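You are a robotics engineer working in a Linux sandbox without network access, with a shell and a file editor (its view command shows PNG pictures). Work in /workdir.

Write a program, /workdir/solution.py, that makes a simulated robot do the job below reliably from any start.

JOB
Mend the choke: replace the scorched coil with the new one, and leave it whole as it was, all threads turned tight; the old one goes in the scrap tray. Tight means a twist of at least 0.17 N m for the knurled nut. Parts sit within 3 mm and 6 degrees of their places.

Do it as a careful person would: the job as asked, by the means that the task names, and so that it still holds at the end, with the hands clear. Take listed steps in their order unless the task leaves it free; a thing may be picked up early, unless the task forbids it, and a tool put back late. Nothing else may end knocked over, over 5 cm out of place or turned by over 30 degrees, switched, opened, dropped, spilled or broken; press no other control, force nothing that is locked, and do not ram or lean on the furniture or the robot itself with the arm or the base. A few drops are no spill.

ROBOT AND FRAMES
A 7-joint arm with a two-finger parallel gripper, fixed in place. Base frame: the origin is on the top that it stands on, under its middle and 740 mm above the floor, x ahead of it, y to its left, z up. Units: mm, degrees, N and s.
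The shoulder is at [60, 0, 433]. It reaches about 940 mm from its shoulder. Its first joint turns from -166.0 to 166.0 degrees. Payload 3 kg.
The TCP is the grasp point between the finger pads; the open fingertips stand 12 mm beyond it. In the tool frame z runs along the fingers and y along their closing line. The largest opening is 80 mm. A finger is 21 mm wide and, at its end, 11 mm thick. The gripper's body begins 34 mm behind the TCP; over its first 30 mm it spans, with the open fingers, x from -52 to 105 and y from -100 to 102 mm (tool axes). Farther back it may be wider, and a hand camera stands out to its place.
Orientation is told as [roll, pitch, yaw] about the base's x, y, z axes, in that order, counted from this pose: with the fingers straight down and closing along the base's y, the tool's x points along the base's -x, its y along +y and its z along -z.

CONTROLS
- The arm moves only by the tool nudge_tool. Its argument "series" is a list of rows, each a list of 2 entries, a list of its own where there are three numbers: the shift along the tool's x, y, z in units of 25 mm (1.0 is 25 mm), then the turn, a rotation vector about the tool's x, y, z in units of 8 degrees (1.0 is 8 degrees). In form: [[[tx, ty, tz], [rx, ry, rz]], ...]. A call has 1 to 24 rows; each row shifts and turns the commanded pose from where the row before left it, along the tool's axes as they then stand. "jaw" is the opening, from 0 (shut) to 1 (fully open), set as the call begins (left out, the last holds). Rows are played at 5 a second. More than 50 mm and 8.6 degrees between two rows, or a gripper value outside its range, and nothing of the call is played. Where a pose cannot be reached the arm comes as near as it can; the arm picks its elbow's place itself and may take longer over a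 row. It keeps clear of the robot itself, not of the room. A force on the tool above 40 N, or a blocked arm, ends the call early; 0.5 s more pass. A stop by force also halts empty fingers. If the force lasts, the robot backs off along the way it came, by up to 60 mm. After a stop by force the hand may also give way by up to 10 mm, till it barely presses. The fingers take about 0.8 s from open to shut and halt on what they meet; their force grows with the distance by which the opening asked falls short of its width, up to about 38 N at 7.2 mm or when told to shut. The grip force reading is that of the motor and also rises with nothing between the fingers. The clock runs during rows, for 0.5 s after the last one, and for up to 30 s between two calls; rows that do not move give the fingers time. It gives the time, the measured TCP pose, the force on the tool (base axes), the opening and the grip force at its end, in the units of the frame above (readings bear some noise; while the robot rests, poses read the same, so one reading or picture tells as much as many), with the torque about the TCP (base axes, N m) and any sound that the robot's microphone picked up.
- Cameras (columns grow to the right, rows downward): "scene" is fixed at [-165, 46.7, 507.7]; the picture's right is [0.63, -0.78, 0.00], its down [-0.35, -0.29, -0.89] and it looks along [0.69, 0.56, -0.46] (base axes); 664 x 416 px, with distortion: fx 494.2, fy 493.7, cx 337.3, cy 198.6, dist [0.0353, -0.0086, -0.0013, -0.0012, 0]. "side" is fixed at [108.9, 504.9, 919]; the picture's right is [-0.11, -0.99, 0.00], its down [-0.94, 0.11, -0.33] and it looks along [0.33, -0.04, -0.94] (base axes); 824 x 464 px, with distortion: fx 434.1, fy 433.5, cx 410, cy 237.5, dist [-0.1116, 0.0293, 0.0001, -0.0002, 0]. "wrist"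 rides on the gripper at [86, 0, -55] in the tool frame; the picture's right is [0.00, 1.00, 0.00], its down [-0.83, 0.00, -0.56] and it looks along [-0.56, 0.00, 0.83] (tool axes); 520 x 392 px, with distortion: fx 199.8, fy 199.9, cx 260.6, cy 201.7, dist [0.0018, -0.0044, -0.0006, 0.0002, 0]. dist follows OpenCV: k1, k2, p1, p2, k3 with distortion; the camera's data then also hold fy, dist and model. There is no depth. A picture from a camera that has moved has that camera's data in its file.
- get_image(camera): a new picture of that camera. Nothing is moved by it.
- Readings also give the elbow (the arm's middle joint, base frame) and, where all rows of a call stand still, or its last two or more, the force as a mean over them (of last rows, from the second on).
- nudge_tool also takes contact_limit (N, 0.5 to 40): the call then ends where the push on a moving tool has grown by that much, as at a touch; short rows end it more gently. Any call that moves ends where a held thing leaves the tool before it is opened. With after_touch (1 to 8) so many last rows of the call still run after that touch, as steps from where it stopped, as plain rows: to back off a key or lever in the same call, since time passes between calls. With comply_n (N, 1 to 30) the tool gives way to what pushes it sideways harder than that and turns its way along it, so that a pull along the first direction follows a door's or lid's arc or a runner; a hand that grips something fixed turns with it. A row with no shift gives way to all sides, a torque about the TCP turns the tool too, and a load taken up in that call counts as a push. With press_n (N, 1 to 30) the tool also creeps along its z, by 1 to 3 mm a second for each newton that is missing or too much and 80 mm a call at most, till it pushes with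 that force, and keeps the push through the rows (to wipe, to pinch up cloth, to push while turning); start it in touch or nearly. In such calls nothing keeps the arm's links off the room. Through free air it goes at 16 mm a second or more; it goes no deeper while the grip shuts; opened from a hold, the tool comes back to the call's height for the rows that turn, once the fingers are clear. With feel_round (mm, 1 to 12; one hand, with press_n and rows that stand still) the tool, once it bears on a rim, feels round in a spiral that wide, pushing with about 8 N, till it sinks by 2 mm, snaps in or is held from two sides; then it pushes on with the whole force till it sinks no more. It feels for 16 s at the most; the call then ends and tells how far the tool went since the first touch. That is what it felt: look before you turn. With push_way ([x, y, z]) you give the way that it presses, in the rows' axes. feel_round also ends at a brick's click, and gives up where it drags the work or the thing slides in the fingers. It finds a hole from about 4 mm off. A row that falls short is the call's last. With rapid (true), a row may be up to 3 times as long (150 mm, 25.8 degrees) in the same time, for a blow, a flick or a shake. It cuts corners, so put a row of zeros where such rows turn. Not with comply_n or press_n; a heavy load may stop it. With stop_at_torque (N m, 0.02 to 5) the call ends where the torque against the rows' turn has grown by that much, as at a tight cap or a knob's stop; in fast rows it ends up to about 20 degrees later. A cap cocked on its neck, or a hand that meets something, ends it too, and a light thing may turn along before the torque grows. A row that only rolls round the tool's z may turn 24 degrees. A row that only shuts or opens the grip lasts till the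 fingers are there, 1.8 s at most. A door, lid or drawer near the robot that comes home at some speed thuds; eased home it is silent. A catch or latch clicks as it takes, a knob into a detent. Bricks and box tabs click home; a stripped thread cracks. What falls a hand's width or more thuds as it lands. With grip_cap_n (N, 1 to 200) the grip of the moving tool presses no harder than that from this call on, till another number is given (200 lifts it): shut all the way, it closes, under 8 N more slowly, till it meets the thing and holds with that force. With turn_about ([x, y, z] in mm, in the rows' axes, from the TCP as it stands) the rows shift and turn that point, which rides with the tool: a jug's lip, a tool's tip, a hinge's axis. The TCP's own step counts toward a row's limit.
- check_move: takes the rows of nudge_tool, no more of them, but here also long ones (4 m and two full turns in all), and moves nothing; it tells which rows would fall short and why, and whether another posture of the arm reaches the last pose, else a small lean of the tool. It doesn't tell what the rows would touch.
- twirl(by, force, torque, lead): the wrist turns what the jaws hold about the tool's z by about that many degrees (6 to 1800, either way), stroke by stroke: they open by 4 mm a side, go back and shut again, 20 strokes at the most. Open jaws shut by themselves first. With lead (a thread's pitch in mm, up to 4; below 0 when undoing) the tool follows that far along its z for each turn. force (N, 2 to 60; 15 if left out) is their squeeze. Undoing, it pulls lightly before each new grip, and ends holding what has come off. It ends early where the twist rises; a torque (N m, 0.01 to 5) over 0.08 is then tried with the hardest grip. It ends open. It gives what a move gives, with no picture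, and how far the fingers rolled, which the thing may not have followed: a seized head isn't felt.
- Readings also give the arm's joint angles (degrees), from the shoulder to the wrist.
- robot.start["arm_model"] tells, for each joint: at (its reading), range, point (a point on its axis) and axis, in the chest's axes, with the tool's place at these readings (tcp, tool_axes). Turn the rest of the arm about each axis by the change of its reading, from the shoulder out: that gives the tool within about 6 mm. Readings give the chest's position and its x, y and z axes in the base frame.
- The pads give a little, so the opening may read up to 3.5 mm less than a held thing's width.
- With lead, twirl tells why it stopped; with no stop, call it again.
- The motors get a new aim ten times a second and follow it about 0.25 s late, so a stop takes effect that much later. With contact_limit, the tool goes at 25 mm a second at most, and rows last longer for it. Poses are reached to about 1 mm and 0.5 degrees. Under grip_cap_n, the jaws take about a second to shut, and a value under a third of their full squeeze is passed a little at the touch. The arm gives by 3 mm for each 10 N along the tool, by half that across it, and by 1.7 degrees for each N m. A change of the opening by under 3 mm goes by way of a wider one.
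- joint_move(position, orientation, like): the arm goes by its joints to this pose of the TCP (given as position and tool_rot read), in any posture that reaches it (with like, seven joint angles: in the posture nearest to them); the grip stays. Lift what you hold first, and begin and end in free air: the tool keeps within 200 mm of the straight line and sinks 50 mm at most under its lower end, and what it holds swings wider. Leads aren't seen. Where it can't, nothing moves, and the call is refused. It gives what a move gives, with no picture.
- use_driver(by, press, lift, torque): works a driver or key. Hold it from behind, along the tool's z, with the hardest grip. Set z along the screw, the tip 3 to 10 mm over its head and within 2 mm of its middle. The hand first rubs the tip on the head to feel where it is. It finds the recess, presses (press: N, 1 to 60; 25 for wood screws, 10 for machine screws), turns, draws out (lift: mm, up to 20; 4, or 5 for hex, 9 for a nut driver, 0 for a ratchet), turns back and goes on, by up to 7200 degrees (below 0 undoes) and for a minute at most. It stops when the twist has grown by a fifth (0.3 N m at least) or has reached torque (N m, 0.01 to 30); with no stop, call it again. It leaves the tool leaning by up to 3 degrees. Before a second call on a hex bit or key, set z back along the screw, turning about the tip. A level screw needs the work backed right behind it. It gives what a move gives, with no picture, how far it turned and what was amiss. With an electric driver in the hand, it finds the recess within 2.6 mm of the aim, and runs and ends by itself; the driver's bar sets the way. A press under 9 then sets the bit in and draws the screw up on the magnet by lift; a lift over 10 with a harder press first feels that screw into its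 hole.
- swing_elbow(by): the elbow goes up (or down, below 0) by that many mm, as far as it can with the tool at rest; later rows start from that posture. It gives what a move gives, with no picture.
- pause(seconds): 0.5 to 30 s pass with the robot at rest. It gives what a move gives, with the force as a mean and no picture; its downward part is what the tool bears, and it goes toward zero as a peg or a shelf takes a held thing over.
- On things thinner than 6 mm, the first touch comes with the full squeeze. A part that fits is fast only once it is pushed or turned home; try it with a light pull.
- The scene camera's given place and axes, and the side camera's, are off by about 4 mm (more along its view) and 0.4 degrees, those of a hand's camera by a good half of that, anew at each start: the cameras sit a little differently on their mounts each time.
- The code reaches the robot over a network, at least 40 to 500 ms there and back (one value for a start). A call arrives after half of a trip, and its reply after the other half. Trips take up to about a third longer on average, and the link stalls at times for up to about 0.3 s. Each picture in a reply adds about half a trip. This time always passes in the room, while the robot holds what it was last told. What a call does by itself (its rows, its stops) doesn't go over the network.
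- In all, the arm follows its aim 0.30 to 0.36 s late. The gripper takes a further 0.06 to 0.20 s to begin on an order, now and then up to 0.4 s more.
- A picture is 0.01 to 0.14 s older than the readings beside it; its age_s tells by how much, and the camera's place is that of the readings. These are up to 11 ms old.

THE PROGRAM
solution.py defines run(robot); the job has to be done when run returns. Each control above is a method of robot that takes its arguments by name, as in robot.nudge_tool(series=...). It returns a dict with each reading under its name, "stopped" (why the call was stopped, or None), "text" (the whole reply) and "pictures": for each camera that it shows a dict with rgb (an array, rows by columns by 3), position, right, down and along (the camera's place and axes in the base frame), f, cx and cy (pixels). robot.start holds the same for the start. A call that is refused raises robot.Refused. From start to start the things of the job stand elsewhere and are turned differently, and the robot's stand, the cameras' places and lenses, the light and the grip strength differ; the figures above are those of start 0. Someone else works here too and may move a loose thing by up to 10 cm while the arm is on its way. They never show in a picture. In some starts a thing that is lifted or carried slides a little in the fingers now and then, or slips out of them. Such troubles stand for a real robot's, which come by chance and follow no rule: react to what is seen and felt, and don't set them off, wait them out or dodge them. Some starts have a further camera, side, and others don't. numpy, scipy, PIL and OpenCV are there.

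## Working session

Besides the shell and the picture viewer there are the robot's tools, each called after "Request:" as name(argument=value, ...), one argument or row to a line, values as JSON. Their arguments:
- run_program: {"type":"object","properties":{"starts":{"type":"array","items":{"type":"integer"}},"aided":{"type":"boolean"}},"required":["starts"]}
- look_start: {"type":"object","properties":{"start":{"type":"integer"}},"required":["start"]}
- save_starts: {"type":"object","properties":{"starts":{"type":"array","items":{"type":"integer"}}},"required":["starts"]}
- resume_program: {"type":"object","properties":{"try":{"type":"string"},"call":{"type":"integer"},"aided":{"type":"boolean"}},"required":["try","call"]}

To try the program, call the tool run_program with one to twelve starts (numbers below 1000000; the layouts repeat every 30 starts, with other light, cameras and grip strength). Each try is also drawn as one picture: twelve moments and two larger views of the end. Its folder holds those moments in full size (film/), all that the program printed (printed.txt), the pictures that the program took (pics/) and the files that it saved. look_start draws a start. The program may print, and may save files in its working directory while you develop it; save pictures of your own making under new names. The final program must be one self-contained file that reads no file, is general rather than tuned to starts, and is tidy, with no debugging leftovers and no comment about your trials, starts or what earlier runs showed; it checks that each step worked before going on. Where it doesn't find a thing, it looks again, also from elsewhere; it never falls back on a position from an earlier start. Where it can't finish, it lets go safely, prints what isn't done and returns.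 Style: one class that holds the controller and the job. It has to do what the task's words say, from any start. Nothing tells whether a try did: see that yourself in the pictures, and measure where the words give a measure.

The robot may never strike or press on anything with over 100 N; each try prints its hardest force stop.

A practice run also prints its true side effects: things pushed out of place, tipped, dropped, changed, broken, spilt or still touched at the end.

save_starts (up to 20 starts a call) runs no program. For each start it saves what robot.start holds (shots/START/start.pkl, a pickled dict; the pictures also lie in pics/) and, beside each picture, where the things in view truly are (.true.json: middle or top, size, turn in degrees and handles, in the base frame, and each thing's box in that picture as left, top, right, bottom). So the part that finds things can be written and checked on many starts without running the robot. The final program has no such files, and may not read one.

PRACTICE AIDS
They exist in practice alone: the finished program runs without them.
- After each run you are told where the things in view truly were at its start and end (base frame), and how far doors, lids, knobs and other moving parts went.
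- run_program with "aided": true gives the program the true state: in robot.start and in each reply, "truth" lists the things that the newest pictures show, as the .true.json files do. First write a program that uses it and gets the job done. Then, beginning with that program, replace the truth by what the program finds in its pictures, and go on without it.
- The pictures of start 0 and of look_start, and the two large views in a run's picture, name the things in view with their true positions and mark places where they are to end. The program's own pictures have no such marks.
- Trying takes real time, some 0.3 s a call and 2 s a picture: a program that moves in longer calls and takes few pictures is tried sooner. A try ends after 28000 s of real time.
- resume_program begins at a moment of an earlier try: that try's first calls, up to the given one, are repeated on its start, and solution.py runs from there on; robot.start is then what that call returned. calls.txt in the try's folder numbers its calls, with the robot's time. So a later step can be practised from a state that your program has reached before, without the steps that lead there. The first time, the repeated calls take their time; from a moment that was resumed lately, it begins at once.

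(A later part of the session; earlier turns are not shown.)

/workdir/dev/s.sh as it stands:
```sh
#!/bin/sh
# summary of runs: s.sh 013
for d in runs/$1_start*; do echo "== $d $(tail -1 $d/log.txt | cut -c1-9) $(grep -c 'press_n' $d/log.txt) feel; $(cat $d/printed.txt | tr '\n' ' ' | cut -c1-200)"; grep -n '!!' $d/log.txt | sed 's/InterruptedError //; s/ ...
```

Request:
run_program(
  starts=[0,1,2,3,4,5,6,7,8,9,10,12],
  aided=true,
)

```text
start 0: the program ran to its end; ended at 1109 s after 504 calls; force stops 0; side effects: none; picture: runs/013_start0/film.png
truly, at the start (base frame, mm): choke core middle [577.0, 536.0, 57.0], turned -103.0 degrees; red choke coil middle [590.0, 595.0, 39.0], turned -103.0 degrees; spacer ring middle [590.0, 595.0, 62.0], turned -103.0 degrees; new coil middle [278.0, 371.0, 17.0], turned -122.0 degrees; spacer ring middle [577.0, 536.0, 62.0], turned -103.0 degrees; blue choke coil middle [563.0, 478.0, 39.0], turned -103.0 degrees; spacer ring middle [563.0, 478.0, 62.0], turned -103.0 degrees; iron yoke middle [577.0, 536.0, 74.0], turned -103.0 degrees; insulating bar middle [577.0, 536.0, 86.0], turned -103.0 degrees; clamp bar middle [577.0, 536.0, 96.0], turned -103.0 degrees; knurled nut middle [599.0, 636.0, 111.0], turned -103.0 degrees; knurled nut middle [554.0, 437.0, 111.0], turned -103.0 degrees; scorched coil middle [577.0, 536.0, 39.0], turned -103.0 degrees; scrap tray top [372.0, 254.0, 4.0], turned 44.0 degrees; scrap tray middle [372.0, 254.0, 15.0], turned 44.0 degrees
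truly, at the end (base frame, mm): choke core middle [571.0, 531.0, 57.0], turned -103.0 degrees; red choke coil middle [585.0, 589.0, 39.0], turned -103.0 degrees; spacer ring middle [585.0, 589.0, 62.0], turned -103.0 degrees; new coil middle [572.0, 531.0, 39.0], turned -175.0 degrees; spacer ring middle [572.0, 531.0, 62.0], turned -91.0 degrees; blue choke coil middle [558.0, 472.0, 39.0], turned -103.0 degrees; spacer ring middle [558.0, 472.0, 62.0], turned -103.0 degrees; iron yoke middle [572.0, 531.0, 74.0], turned -103.0 degrees; insulating bar middle [571.0, 531.0, 86.0], turned -103.0 degrees; clamp bar middle [572.0, 531.0, 96.0], turned -103.0 degrees; knurled nut middle [595.0, 630.0, 111.0], turned 102.0 degrees; knurled nut middle [548.0, 432.0, 111.0], turned 101.0 degrees; scorched coil middle [370.0, 253.0, 21.0], turned -99.0 degrees; scrap tray top [372.0, 254.0, 4.0], turned 44.0 degrees; leaflet middle [700.0, 270.0, 133.0], turned -128.0 degrees; scrap tray middle [372.0, 254.0, 15.0], turned 44.0 degrees
The choke is mended and the scorched coil is in the tray.

start 1: the program ran to its end; ended at 821 s after 406 calls; force stops 0; side effects: none; picture: runs/013_start1/film.png
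truly, at the start (base frame, mm): choke core middle [507.0, 514.0, 57.0], turned -151.0 degrees; red choke coil middle [560.0, 543.0, 39.0], turned -151.0 degrees; spacer ring middle [560.0, 543.0, 62.0], turned -151.0 degrees; new coil middle [313.0, 358.0, 17.0], turned -62.0 degrees; spacer ring middle [507.0, 514.0, 62.0], turned -151.0 degrees; blue choke coil middle [455.0, 485.0, 39.0], turned -151.0 degrees; spacer ring middle [455.0, 485.0, 62.0], turned -151.0 degrees; iron yoke middle [507.0, 514.0, 74.0], turned -151.0 degrees; insulating bar middle [507.0, 514.0, 86.0], turned -151.0 degrees; clamp bar middle [507.0, 514.0, 96.0], turned -151.0 degrees; knurled nut middle [597.0, 563.0, 111.0], turned -151.0 degrees; knurled nut middle [418.0, 465.0, 111.0], turned -151.0 degrees; scorched coil middle [507.0, 514.0, 39.0], turned -151.0 degrees; scrap tray top [389.0, 220.0, 4.0], turned -150.0 degrees; scrap tray middle [389.0, 220.0, 15.0], turned -150.0 degrees
truly, at the end (base frame, mm): choke core middle [507.0, 513.0, 57.0], turned -151.0 degrees; red choke coil middle [560.0, 542.0, 39.0], turned -151.0 degrees; spacer ring middle [560.0, 542.0, 62.0], turned -151.0 degrees; new coil middle [508.0, 513.0, 39.0], turned -29.0 degrees; spacer ring middle [507.0, 514.0, 62.0], turned -152.0 degrees; blue choke coil middle [454.0, 485.0, 39.0], turned -151.0 degrees; spacer ring middle [454.0, 485.0, 62.0], turned -151.0 degrees; iron yoke middle [508.0, 514.0, 74.0], turned -151.0 degrees; insulating bar middle [508.0, 514.0, 86.0], turned -151.0 degrees; clamp bar middle [508.0, 514.0, 96.0], turned -151.0 degrees; knurled nut middle [597.0, 562.0, 111.0], turned 52.0 degrees; knurled nut middle [418.0, 465.0, 111.0], turned 53.0 degrees; scorched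 coil middle [390.0, 217.0, 21.0], turned -143.0 degrees; scrap tray top [388.0, 216.0, 4.0], turned -150.0 degrees; scrap tray middle [388.0, 216.0, 15.0], turned -150.0 degrees
The choke is mended and the scorched coil is in the tray.

start 2: the program ran to its end; ended at 786 s after 405 calls; force stops 0; side effects: none; picture: runs/013_start2/film.png
truly, at the start (base frame, mm): choke core middle [601.0, 444.0, 57.0], turned -100.0 degrees; red choke coil middle [611.0, 503.0, 39.0], turned -100.0 degrees; spacer ring middle [611.0, 503.0, 62.0], turned -100.0 degrees; new coil middle [356.0, 446.0, 17.0], turned 36.0 degrees; spacer ring middle [601.0, 444.0, 62.0], turned -100.0 degrees; blue choke coil middle [590.0, 385.0, 39.0], turned -100.0 degrees; spacer ring middle [590.0, 385.0, 62.0], turned -100.0 degrees; iron yoke middle [601.0, 444.0, 74.0], turned -100.0 degrees; insulating bar middle [601.0, 444.0, 86.0], turned -100.0 degrees; clamp bar middle [601.0, 444.0, 96.0], turned -100.0 degrees; knurled nut middle [618.0, 545.0, 111.0], turned -100.0 degrees; knurled nut middle [583.0, 344.0, 111.0], turned -100.0 degrees; scorched coil middle [601.0, 444.0, 39.0], turned -100.0 degrees; scrap tray top [343.0, 270.0, 4.0], turned -96.0 degrees; parts bin middle [520.0, -95.0, 45.0], turned -135.0 degrees; cable tie packet middle [534.0, -109.0, 30.0], turned -139.0 degrees
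truly, at the end (base frame, mm): choke core middle [600.0, 444.0, 57.0], turned -100.0 degrees; red choke coil middle [611.0, 503.0, 39.0], turned -100.0 degrees; spacer ring middle [611.0, 503.0, 62.0], turned -100.0 degrees; new coil middle [600.0, 444.0, 39.0], turned -21.0 degrees; spacer ring middle [600.0, 444.0, 62.0], turned -100.0 degrees; blue choke coil middle [590.0, 385.0, 39.0], turned -100.0 degrees; spacer ring middle [590.0, 385.0, 62.0], turned -100.0 degrees; iron yoke middle [600.0, 444.0, 74.0], turned -100.0 degrees; insulating bar middle [601.0, 445.0, 86.0], turned -100.0 degrees; clamp bar middle [601.0, 445.0, 96.0], turned -100.0 degrees; knurled nut middle [619.0, 545.0, 111.0], turned 104.0 degrees; knurled nut middle [582.0, 344.0, 111.0], turned 94.0 degrees; scorched coil middle [344.0, 269.0, 21.0], turned -100.0 degrees; scrap tray top [343.0, 270.0, 4.0], turned -96.0 degrees; leaflet middle [763.0, 235.0, 133.0], turned -147.0 degrees; scrap tray middle [343.0, 270.0, 15.0], turned -96.0 degrees
The choke is mended and the scorched coil is in the tray.

start 3: the program ran to its end; ended at 1046 s after 504 calls; force stops 0; side effects: none; picture: runs/013_start3/film.png
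truly, at the start (base frame, mm): choke core middle [616.0, 456.0, 57.0], turned -140.0 degrees; red choke coil middle [661.0, 495.0, 39.0], turned -140.0 degrees; spacer ring middle [661.0, 495.0, 62.0], turned -140.0 degrees; new coil middle [406.0, 480.0, 17.0], turned 140.0 degrees; spacer ring middle [616.0, 456.0, 62.0], turned -140.0 degrees; blue choke coil middle [570.0, 417.0, 39.0], turned -140.0 degrees; spacer ring middle [570.0, 417.0, 62.0], turned -140.0 degrees; iron yoke middle [616.0, 456.0, 74.0], turned -140.0 degrees; insulating bar middle [616.0, 456.0, 86.0], turned -140.0 degrees; clamp bar middle [616.0, 456.0, 96.0], turned -140.0 degrees; knurled nut middle [693.0, 522.0, 111.0], turned -140.0 degrees; knurled nut middle [538.0, 390.0, 111.0], turned -140.0 degrees; scorched coil middle [616.0, 456.0, 39.0], turned -140.0 degrees; scrap tray top [382.0, 326.0, 4.0], turned 82.0 degrees; scrap tray middle [382.0, 326.0, 15.0], turned 82.0 degrees
truly, at the end (base frame, mm): choke core middle [612.0, 449.0, 57.0], turned -139.0 degrees; red choke coil middle [658.0, 488.0, 39.0], turned -139.0 degrees; spacer ring middle [658.0, 488.0, 62.0], turned -139.0 degrees; new coil middle [613.0, 449.0, 39.0], turned 71.0 degrees; spacer ring middle [612.0, 449.0, 62.0], turned -142.0 degrees; blue choke coil middle [567.0, 410.0, 39.0], turned -139.0 degrees; spacer ring middle [567.0, 410.0, 62.0], turned -139.0 degrees; iron yoke middle [613.0, 449.0, 74.0], turned -139.0 degrees; insulating bar middle [613.0, 449.0, 86.0], turned -139.0 degrees; clamp bar middle [613.0, 449.0, 96.0], turned -139.0 degrees; knurled nut middle [690.0, 515.0, 111.0], turned 54.0 degrees; knurled nut middle [535.0, 382.0, 111.0], turned 69.0 degrees; scorched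 coil middle [376.0, 319.0, 21.0], turned -140.0 degrees; scrap tray top [380.0, 322.0, 4.0], turned 82.0 degrees; leaflet middle [750.0, 208.0, 133.0], turned -140.0 degrees; scrap tray middle [380.0, 322.0, 15.0], turned 82.0 degrees
The choke is mended and the scorched coil is in the tray.

start 4: the program ran to its end; ended at 784 s after 452 calls; force stops 0; side effects: none; picture: runs/013_start4/film.png
truly, at the start (base frame, mm): choke core middle [343.0, 49.0, 57.0], turned 43.0 degrees; red choke coil middle [299.0, 8.0, 39.0], turned 43.0 degrees; spacer ring middle [299.0, 8.0, 62.0], turned 43.0 degrees; new coil middle [579.0, 32.0, 17.0], turned 33.0 degrees; spacer ring middle [343.0, 49.0, 62.0], turned 43.0 degrees; blue choke coil middle [387.0, 90.0, 39.0], turned 43.0 degrees; spacer ring middle [387.0, 90.0, 62.0], turned 43.0 degrees; iron yoke middle [343.0, 49.0, 74.0], turned 43.0 degrees; insulating bar middle [343.0, 49.0, 86.0], turned 43.0 degrees; clamp bar middle [343.0, 49.0, 96.0], turned 43.0 degrees; knurled nut middle [269.0, -20.0, 111.0], turned 43.0 degrees; knurled nut middle [418.0, 118.0, 111.0], turned 43.0 degrees; scorched coil middle [343.0, 49.0, 39.0], turned 43.0 degrees; scrap tray top [771.0, 29.0, 4.0], turned 10.0 degrees
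truly, at the end (base frame, mm): choke core middle [347.0, 49.0, 57.0], turned 45.0 degrees; red choke coil middle [304.0, 7.0, 39.0], turned 44.0 degrees; spacer ring middle [304.0, 7.0, 62.0], turned 44.0 degrees; new coil middle [346.0, 48.0, 39.0], turned 72.0 degrees; spacer ring middle [347.0, 49.0, 62.0], turned 44.0 degrees; blue choke coil middle [390.0, 91.0, 39.0], turned 45.0 degrees; spacer ring middle [390.0, 91.0, 62.0], turned 45.0 degrees; iron yoke middle [347.0, 48.0, 74.0], turned 45.0 degrees; insulating bar middle [347.0, 48.0, 86.0], turned 45.0 degrees; clamp bar middle [347.0, 49.0, 96.0], turned 45.0 degrees; knurled nut middle [274.0, -23.0, 111.0], turned -119.0 degrees; knurled nut middle [420.0, 120.0, 111.0], turned -116.0 degrees; scorched coil middle [771.0, 32.0, 21.0], turned 35.0 degrees; scrap tray top [771.0, 29.0, 4.0], turned 10.0 degrees; leaflet middle [539.0, 350.0, 133.0], turned -11.0 degrees
The choke is mended and the scorched coil is in the tray.

start 5: the program ran to its end; ended at 890 s after 474 calls; force stops 0; side effects: none; picture: runs/013_start5/film.png
truly, at the start (base frame, mm): choke core middle [575.0, 450.0, 57.0], turned -139.0 degrees; red choke coil middle [621.0, 489.0, 39.0], turned -139.0 degrees; spacer ring middle [621.0, 489.0, 62.0], turned -139.0 degrees; new coil middle [372.0, 396.0, 17.0], turned -15.0 degrees; spacer ring middle [575.0, 450.0, 62.0], turned -139.0 degrees; blue choke coil middle [530.0, 411.0, 39.0], turned -139.0 degrees; spacer ring middle [530.0, 411.0, 62.0], turned -139.0 degrees; iron yoke middle [575.0, 450.0, 74.0], turned -139.0 degrees; insulating bar middle [575.0, 450.0, 86.0], turned -139.0 degrees; clamp bar middle [575.0, 450.0, 96.0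], turned -139.0 degrees; knurled nut middle [653.0, 517.0, 111.0], turned -139.0 degrees; knurled nut middle [498.0, 384.0, 111.0], turned -139.0 degrees; scorched coil middle [575.0, 450.0, 39.0], turned -139.0 degrees; scrap tray top [404.0, 230.0, 4.0], turned -162.0 degrees
truly, at the end (base frame, mm): choke core middle [571.0, 443.0, 57.0], turned -139.0 degrees; red choke coil middle [616.0, 482.0, 39.0], turned -139.0 degrees; spacer ring middle [616.0, 482.0, 62.0], turned -139.0 degrees; new coil middle [570.0, 443.0, 39.0], turned -40.0 degrees; spacer ring middle [571.0, 444.0, 62.0], turned -138.0 degrees; blue choke coil middle [525.0, 404.0, 39.0], turned -140.0 degrees; spacer ring middle [525.0, 404.0, 62.0], turned -140.0 degrees; iron yoke middle [571.0, 443.0, 74.0], turned -139.0 degrees; insulating bar middle [571.0, 444.0, 86.0], turned -139.0 degrees; clamp bar middle [570.0, 443.0, 96.0], turned -139.0 degrees; knurled nut middle [648.0, 510.0, 111.0], turned 61.0 degrees; knurled nut middle [493.0, 377.0, 111.0], turned 97.0 degrees; scorched coil middle [403.0, 230.0, 21.0], turned -145.0 degrees; scrap tray top [404.0, 230.0, 4.0], turned -162.0 degrees; leaflet middle [833.0, 252.0, 133.0], turned -149.0 degrees; scrap tray middle [404.0, 230.0, 15.0], turned -162.0 degrees
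The choke is mended and the scorched coil is in the tray.

start 6: the program ran to its end; ended at 655 s after 366 calls; force stops 0; side effects: none; picture: runs/013_start6/film.png
truly, at the start (base frame, mm): choke core middle [636.0, 442.0, 57.0], turned -132.0 degrees; red choke coil middle [676.0, 486.0, 39.0], turned -132.0 degrees; spacer ring middle [676.0, 486.0, 62.0], turned -132.0 degrees; new coil middle [324.0, 341.0, 17.0], turned -102.0 degrees; spacer ring middle [636.0, 442.0, 62.0], turned -132.0 degrees; blue choke coil middle [595.0, 398.0, 39.0], turned -132.0 degrees; spacer ring middle [595.0, 398.0, 62.0], turned -132.0 degrees; iron yoke middle [636.0, 442.0, 74.0], turned -132.0 degrees; insulating bar middle [636.0, 442.0, 86.0], turned -132.0 degrees; clamp bar middle [636.0, 442.0, 96.0], turned -132.0 degrees; knurled nut middle [705.0, 517.0, 111.0], turned -132.0 degrees; knurled nut middle [567.0, 367.0, 111.0], turned -132.0 degrees; scorched coil middle [636.0, 442.0, 39.0], turned -132.0 degrees; scrap tray top [459.0, 303.0, 4.0], turned -116.0 degrees; scrap tray middle [459.0, 303.0, 15.0], turned -116.0 degrees
truly, at the end (base frame, mm): choke core middle [631.0, 375.0, 57.0], turned -109.0 degrees; red choke coil middle [651.0, 432.0, 39.0], turned -110.0 degrees; spacer ring middle [651.0, 432.0, 62.0], turned -110.0 degrees; new coil middle [630.0, 375.0, 39.0], turned -101.0 degrees; spacer ring middle [631.0, 376.0, 62.0], turned -96.0 degrees; blue choke coil middle [610.0, 319.0, 39.0], turned -110.0 degrees; spacer ring middle [610.0, 319.0, 62.0], turned -110.0 degrees; iron yoke middle [631.0, 376.0, 74.0], turned -109.0 degrees; insulating bar middle [631.0, 375.0, 86.0], turned -109.0 degrees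; clamp bar middle [631.0, 375.0, 96.0], turned -109.0 degrees; knurled nut middle [381.0, 380.0, 10.0], turned -104.0 degrees; knurled nut middle [551.0, 357.0, 10.0], turned -134.0 degrees; scorched coil middle [456.0, 297.0, 21.0], turned -118.0 degrees; scrap tray top [453.0, 297.0, 4.0], turned -121.0 degrees; scrap tray middle [453.0, 297.0, 15.0], turned -121.0 degrees; leaflet middle [746.0, 127.0, 133.0], turned -136.0 degrees
Not done: putting on the knurled nut, and all that follows it: the fingers came down on something at the knurled nut.

start 7: the program ran to its end; ended at 398 s after 198 calls; force stops 0; side effects: ch scorched was dropped, not set down; picture: runs/013_start7/film.png
truly, at the start (base frame, mm): choke core middle [669.0, -39.0, 57.0], turned -140.0 degrees; red choke coil middle [714.0, 0.0, 39.0], turned -140.0 degrees; spacer ring middle [714.0, 0.0, 62.0], turned -140.0 degrees; new coil middle [379.0, 51.0, 17.0], turned -1.0 degrees; spacer ring middle [669.0, -39.0, 62.0], turned -140.0 degrees; blue choke coil middle [623.0, -78.0, 39.0], turned -140.0 degrees; spacer ring middle [623.0, -78.0, 62.0], turned -140.0 degrees; iron yoke middle [669.0, -39.0, 74.0], turned -140.0 degrees; insulating bar middle [669.0, -39.0, 86.0], turned -140.0 degrees; clamp bar middle [669.0, -39.0, 96.0], turned -140.0 degrees; knurled nut middle [746.0, 27.0, 111.0], turned -140.0 degrees; knurled nut middle [591.0, -105.0, 111.0], turned -140.0 degrees; scorched coil middle [669.0, -39.0, 39.0], turned -140.0 degrees; scrap tray top [204.0, -131.0, 4.0], turned -164.0 degrees; leaflet middle [583.0, -306.0, 133.0], turned 178.0 degrees; scrap tray middle [204.0, -131.0, 15.0], turned -164.0 degrees
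truly, at the end (base frame, mm): choke core middle [668.0, -38.0, 57.0], turned -140.0 degrees; red choke coil middle [714.0, 0.0, 39.0], turned -140.0 degrees; spacer ring middle [714.0, 0.0, 62.0], turned -140.0 degrees; new coil middle [379.0, 51.0, 17.0], turned -1.0 degrees; spacer ring middle [711.0, -110.0, 6.0], turned -10.0 degrees; blue choke coil middle [623.0, -78.0, 39.0], turned -140.0 degrees; spacer ring middle [623.0, -78.0, 62.0], turned -140.0 degrees; iron yoke middle [489.0, -48.0, 7.0], turned 120.0 degrees; insulating bar middle [540.0, 67.0, 5.0], turned 180.0 degrees; clamp bar middle [599.0, 90.0, 5.0], turned 180.0 degrees; knurled nut middle [651.0, 50.0, 10.0], turned -150.0 degrees; knurled nut middle [560.0, -30.0, 10.0], turned -136.0 degrees; scorched coil middle [552.0, 27.0, 17.0], turned -113.0 degrees; scrap tray top [204.0, -131.0, 4.0], turned -164.0 degrees; leaflet middle [583.0, -306.0, 133.0], turned 178.0 degrees
Not done: putting the scorched coil in the tray, and all that follows it: the fingers did not close on the scorched coil.

start 8: the program ran to its end; ended at 935 s after 437 calls; force stops 0; side effects: none; picture: runs/013_start8/film.png
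truly, at the start (base frame, mm): choke core middle [601.0, 452.0, 57.0], turned -78.0 degrees; red choke coil middle [589.0, 511.0, 39.0], turned -78.0 degrees; spacer ring middle [589.0, 511.0, 62.0], turned -78.0 degrees; new coil middle [368.0, 406.0, 17.0], turned -99.0 degrees; spacer ring middle [601.0, 452.0, 62.0], turned -78.0 degrees; blue choke coil middle [614.0, 393.0, 39.0], turned -78.0 degrees; spacer ring middle [614.0, 393.0, 62.0], turned -78.0 degrees; iron yoke middle [601.0, 452.0, 74.0], turned -78.0 degrees; insulating bar middle [601.0, 452.0, 86.0], turned -78.0 degrees; clamp bar middle [601.0, 452.0, 96.0], turned -78.0 degrees; knurled nut middle [580.0, 552.0, 111.0], turned -78.0 degrees; knurled nut middle [622.0, 352.0, 111.0], turned -78.0 degrees; scorched coil middle [601.0, 452.0, 39.0], turned -78.0 degrees; scrap tray top [444.0, 254.0, 4.0], turned -108.0 degrees; leaflet middle [739.0, 207.0, 133.0], turned -125.0 degrees; scrap tray middle [444.0, 254.0, 15.0], turned -108.0 degrees
truly, at the end (base frame, mm): choke core middle [601.0, 452.0, 57.0], turned -78.0 degrees; red choke coil middle [589.0, 511.0, 39.0], turned -78.0 degrees; spacer ring middle [589.0, 511.0, 62.0], turned -78.0 degrees; new coil middle [601.0, 453.0, 39.0], turned -154.0 degrees; spacer ring middle [601.0, 451.0, 62.0], turned -79.0 degrees; blue choke coil middle [614.0, 393.0, 39.0], turned -78.0 degrees; spacer ring middle [614.0, 393.0, 62.0], turned -78.0 degrees; iron yoke middle [601.0, 451.0, 74.0], turned -78.0 degrees; insulating bar middle [601.0, 451.0, 86.0], turned -78.0 degrees; clamp bar middle [602.0, 452.0, 96.0], turned -78.0 degrees; knurled nut middle [580.0, 552.0, 111.0], turned 125.0 degrees; knurled nut middle [622.0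, 352.0, 111.0], turned 144.0 degrees; scorched coil middle [444.0, 253.0, 21.0], turned -85.0 degrees; scrap tray top [444.0, 254.0, 4.0], turned -108.0 degrees; leaflet middle [739.0, 207.0, 133.0], turned -125.0 degrees; scrap tray middle [444.0, 254.0, 15.0], turned -108.0 degrees
The choke is mended and the scorched coil is in the tray.

start 9: the program ran to its end; ended at 1215 s after 657 calls; force stops 0; side effects: none; picture: runs/013_start9/film.png
truly, at the start (base frame, mm): choke core middle [583.0, 538.0, 57.0], turned -97.0 degrees; red choke coil middle [590.0, 598.0, 39.0], turned -97.0 degrees; spacer ring middle [590.0, 598.0, 62.0], turned -97.0 degrees; new coil middle [335.0, 443.0, 17.0], turned -53.0 degrees; spacer ring middle [583.0, 538.0, 62.0], turned -97.0 degrees; blue choke coil middle [576.0, 479.0, 39.0], turned -97.0 degrees; spacer ring middle [576.0, 479.0, 62.0], turned -97.0 degrees; iron yoke middle [583.0, 538.0, 74.0], turned -97.0 degrees; insulating bar middle [583.0, 538.0, 86.0], turned -97.0 degrees; clamp bar middle [583.0, 538.0, 96.0], turned -97.0 degrees; knurled nut middle [595.0, 639.0, 111.0], turned -97.0 degrees; knurled nut middle [571.0, 437.0, 111.0], turned -97.0 degrees; scorched coil middle [583.0, 538.0, 39.0], turned -97.0 degrees; scrap tray top [467.0, 344.0, 4.0], turned -113.0 degrees
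truly, at the end (base frame, mm): choke core middle [580.0, 533.0, 57.0], turned -92.0 degrees; red choke coil middle [583.0, 593.0, 39.0], turned -92.0 degrees; spacer ring middle [583.0, 593.0, 62.0], turned -92.0 degrees; new coil middle [581.0, 533.0, 39.0], turned -100.0 degrees; spacer ring middle [581.0, 533.0, 62.0], turned -90.0 degrees; blue choke coil middle [578.0, 474.0, 39.0], turned -92.0 degrees; spacer ring middle [578.0, 474.0, 62.0], turned -92.0 degrees; iron yoke middle [581.0, 534.0, 74.0], turned -92.0 degrees; insulating bar middle [580.0, 533.0, 86.0], turned -92.0 degrees; clamp bar middle [580.0, 534.0, 96.0], turned -92.0 degrees; knurled nut middle [583.0, 635.0, 111.0], turned 135.0 degrees; knurled nut middle [578.0, 431.0, 111.0], turned 105.0 degrees; scorched coil middle [464.0, 343.0, 21.0], turned -53.0 degrees; scrap tray top [467.0, 344.0, 4.0], turned -113.0 degrees; scrap tray middle [467.0, 344.0, 15.0], turned -113.0 degrees; leaflet middle [775.0, 280.0, 133.0], turned -154.0 degrees
Not done: sliding the choke back to its place, and all that follows it: the choke did not slide all the way.

start 10: the program ran to its end; ended at 526 s after 295 calls; force stops 0; side effects: none; picture: runs/013_start10/film.png
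truly, at the start (base frame, mm): choke core middle [662.0, 504.0, 57.0], turned -84.0 degrees; red choke coil middle [655.0, 564.0, 39.0], turned -84.0 degrees; spacer ring middle [655.0, 564.0, 62.0], turned -84.0 degrees; new coil middle [369.0, 449.0, 17.0], turned 88.0 degrees; spacer ring middle [662.0, 504.0, 62.0], turned -84.0 degrees; blue choke coil middle [668.0, 445.0, 39.0], turned -84.0 degrees; spacer ring middle [668.0, 445.0, 62.0], turned -84.0 degrees; iron yoke middle [662.0, 504.0, 74.0], turned -84.0 degrees; insulating bar middle [662.0, 504.0, 86.0], turned -84.0 degrees; clamp bar middle [662.0, 504.0, 96.0], turned -84.0 degrees; knurled nut middle [650.0, 606.0, 111.0], turned -84.0 degrees; knurled nut middle [673.0, 403.0, 111.0], turned -84.0 degrees; scorched coil middle [662.0, 504.0, 39.0], turned -84.0 degrees; scrap tray top [472.0, 301.0, 4.0], turned -39.0 degrees
truly, at the end (base frame, mm): choke core middle [609.0, 450.0, 57.0], turned -86.0 degrees; red choke coil middle [604.0, 510.0, 39.0], turned -86.0 degrees; spacer ring middle [604.0, 510.0, 62.0], turned -86.0 degrees; new coil middle [609.0, 450.0, 39.0], turned 83.0 degrees; spacer ring middle [609.0, 450.0, 62.0], turned -86.0 degrees; blue choke coil middle [613.0, 390.0, 39.0], turned -86.0 degrees; spacer ring middle [613.0, 390.0, 62.0], turned -86.0 degrees; iron yoke middle [608.0, 449.0, 74.0], turned -86.0 degrees; insulating bar middle [514.0, 505.0, 10.0], turned -117.0 degrees; clamp bar middle [460.0, 461.0, 5.0], turned -120.0 degrees; knurled nut middle [371.0, 380.0, 10.0], turned -63.0 degrees; knurled nut middle [513.0, 221.0, 13.0], turned 4.0 degrees; scorched coil middle [475.0, 302.0, 21.0], turned -84.0 degrees; scrap tray top [469.0, 300.0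, 4.0], turned -41.0 degrees; scrap tray middle [469.0, 300.0, 15.0], turned -41.0 degrees; leaflet middle [755.0, 189.0, 133.0], turned -142.0 degrees
Not done: putting on the insulating bar, and all that follows it: the insulating bar had moved.

start 12: the program ran to its end; ended at 2 s after 2 calls; force stops 0; side effects: none; picture: runs/013_start12/film.png
truly, at the start (base frame, mm): choke core middle [52.0, 729.0, 57.0], turned -118.0 degrees; red choke coil middle [80.0, 782.0, 39.0], turned -118.0 degrees; spacer ring middle [80.0, 782.0, 62.0], turned -118.0 degrees; new coil middle [13.0, 549.0, 17.0], turned -30.0 degrees; spacer ring middle [52.0, 729.0, 62.0], turned -118.0 degrees; blue choke coil middle [24.0, 676.0, 39.0], turned -118.0 degrees; spacer ring middle [24.0, 676.0, 62.0], turned -118.0 degrees; iron yoke middle [52.0, 729.0, 74.0], turned -118.0 degrees; insulating bar middle [52.0, 729.0, 86.0], turned -118.0 degrees; clamp bar middle [52.0, 729.0, 96.0], turned -118.0 degrees; knurled nut middle [100.0, 819.0, 111.0], turned -118.0 degrees; knurled nut middle [4.0, 639.0, 111.0], turned -118.0 degrees; scorched coil middle [52.0, 729.0, 39.0], turned -118.0 degrees; scrap tray top [91.0, 421.0, 4.0], turned -94.0 degrees
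truly, at the end (base frame, mm): choke core middle [52.0, 729.0, 57.0], turned -118.0 degrees; red choke coil middle [80.0, 782.0, 39.0], turned -118.0 degrees; spacer ring middle [80.0, 782.0, 62.0], turned -118.0 degrees; new coil middle [13.0, 549.0, 17.0], turned -30.0 degrees; spacer ring middle [52.0, 729.0, 62.0], turned -118.0 degrees; blue choke coil middle [24.0, 676.0, 39.0], turned -118.0 degrees; spacer ring middle [24.0, 676.0, 62.0], turned -118.0 degrees; iron yoke middle [52.0, 729.0, 74.0], turned -118.0 degrees; insulating bar middle [52.0, 729.0, 86.0], turned -118.0 degrees; clamp bar middle [52.0, 729.0, 96.0], turned -118.0 degrees; knurled nut middle [100.0, 819.0, 111.0], turned -118.0 degrees; knurled nut middle [4.0, 639.0, 111.0], turned -118.0 degrees; scorched coil middle [52.0, 729.0, 39.0], turned -118.0 degrees; scrap tray top [91.0, 421.0, 4.0], turned -94.0 degrees
Not done: finding the choke, the new coil and the tray, and all that follows it: it found no way there; nothing moved.
```

```bash
cd /workdir && dev/s.sh 013
```

```text
== runs/013_start0 cpu 53.73 2 feel; The choke is mended and the scorched coil is in the tray. 
449: !! the clamp bar does not go over its posts
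== runs/013_start1 cpu 42.48 2 feel; The choke is mended and the scorched coil is in the tray. 
== runs/013_start10 cpu 42.17 0 feel; Not done: putting on the insulating bar, and all that follows it: the insulating bar had moved. 
110: !! the knurled nut slipped out of the fingers
197: !! the insulating bar slipped out of the fingers
388: !! the insulating bar had moved
406: !! the insulating bar had moved
424: !! the insulating bar had moved
442: !! the insulating bar had moved
460: !! the insulating bar had moved
478: !! the insulating bar had moved
== runs/013_start12 cpu 0.225 0 feel; Not done: finding the choke, the new coil and the tray, and all that follows it: it found no way there; nothing moved. 
5: !! Refused it found no way there; nothing moved
== runs/013_start2 cpu 42.52 4 feel; The choke is mended and the scorched coil is in the tray. 
== runs/013_start3 cpu 58.26 2 feel; The choke is mended and the scorched coil is in the tray. 
152: !! the bench is not clear for the knurled nut
490: !! the knurled nut slipped out of the fingers
684: !! the choke did not slide all the way
== runs/013_start4 cpu 51.36 0 feel; The choke is mended and the scorched coil is in the tray. 
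== runs/013_start5 cpu 53.16 3 feel; The choke is mended and the scorched coil is in the tray. 
349: !! the iron yoke had slid in the fingers
== runs/013_start6 cpu 44.10 1 feel; Not done: putting on the knurled nut, and all that follows it: the fingers came down on something at the knurled nut. 
70: !! the choke did not slide all the way
148: !! the knurled nut slipped out of the fingers
318: !! the new coil slipped out of the fingers
502: !! the fingers came down on something at the knurled nut
514: !! the fingers came down on something at the knurled nut
526: !! the fingers came down on something at the knurled nut
538: !! the fingers came down on something at the knurled nut
550: !! the fingers came down on something at the knurled nut
== runs/013_start7 cpu 29.01 0 feel; Not done: putting the scorched coil in the tray, and all that follows it: the fingers did not close on the scorched coil. 
202: !! the scorched coil slipped out of the fingers
222: !! the fingers did not close on the scorched coil
235: !! the fingers did not close on the scorched coil
248: !! the fingers did not close on the scorched coil
261: !! the fingers did not close on the scorched coil
274: !! the fingers did not close on the scorched coil
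287: !! the fingers did not close on the scorched coil
300: !! the fingers did not close on the scorched coil
== runs/013_start8 cpu 43.86 2 feel; The choke is mended and the scorched coil is in the tray. 
== runs/013_start9 cpu 86.57 3 feel; Not done: sliding the choke back to its place, and all that follows it: the choke did not slide all the way. 
68: !! the choke did not slide all the way
103: !! the choke did not slide all the way
371: !! the fingers came down on something at the iron yoke
387: !! the iron yoke had moved
394: !! the iron yoke is not on its seat
731: !! the choke did not slide all the way
763: !! the choke did not slide all the way
795: !! the choke did not slide all the way
```

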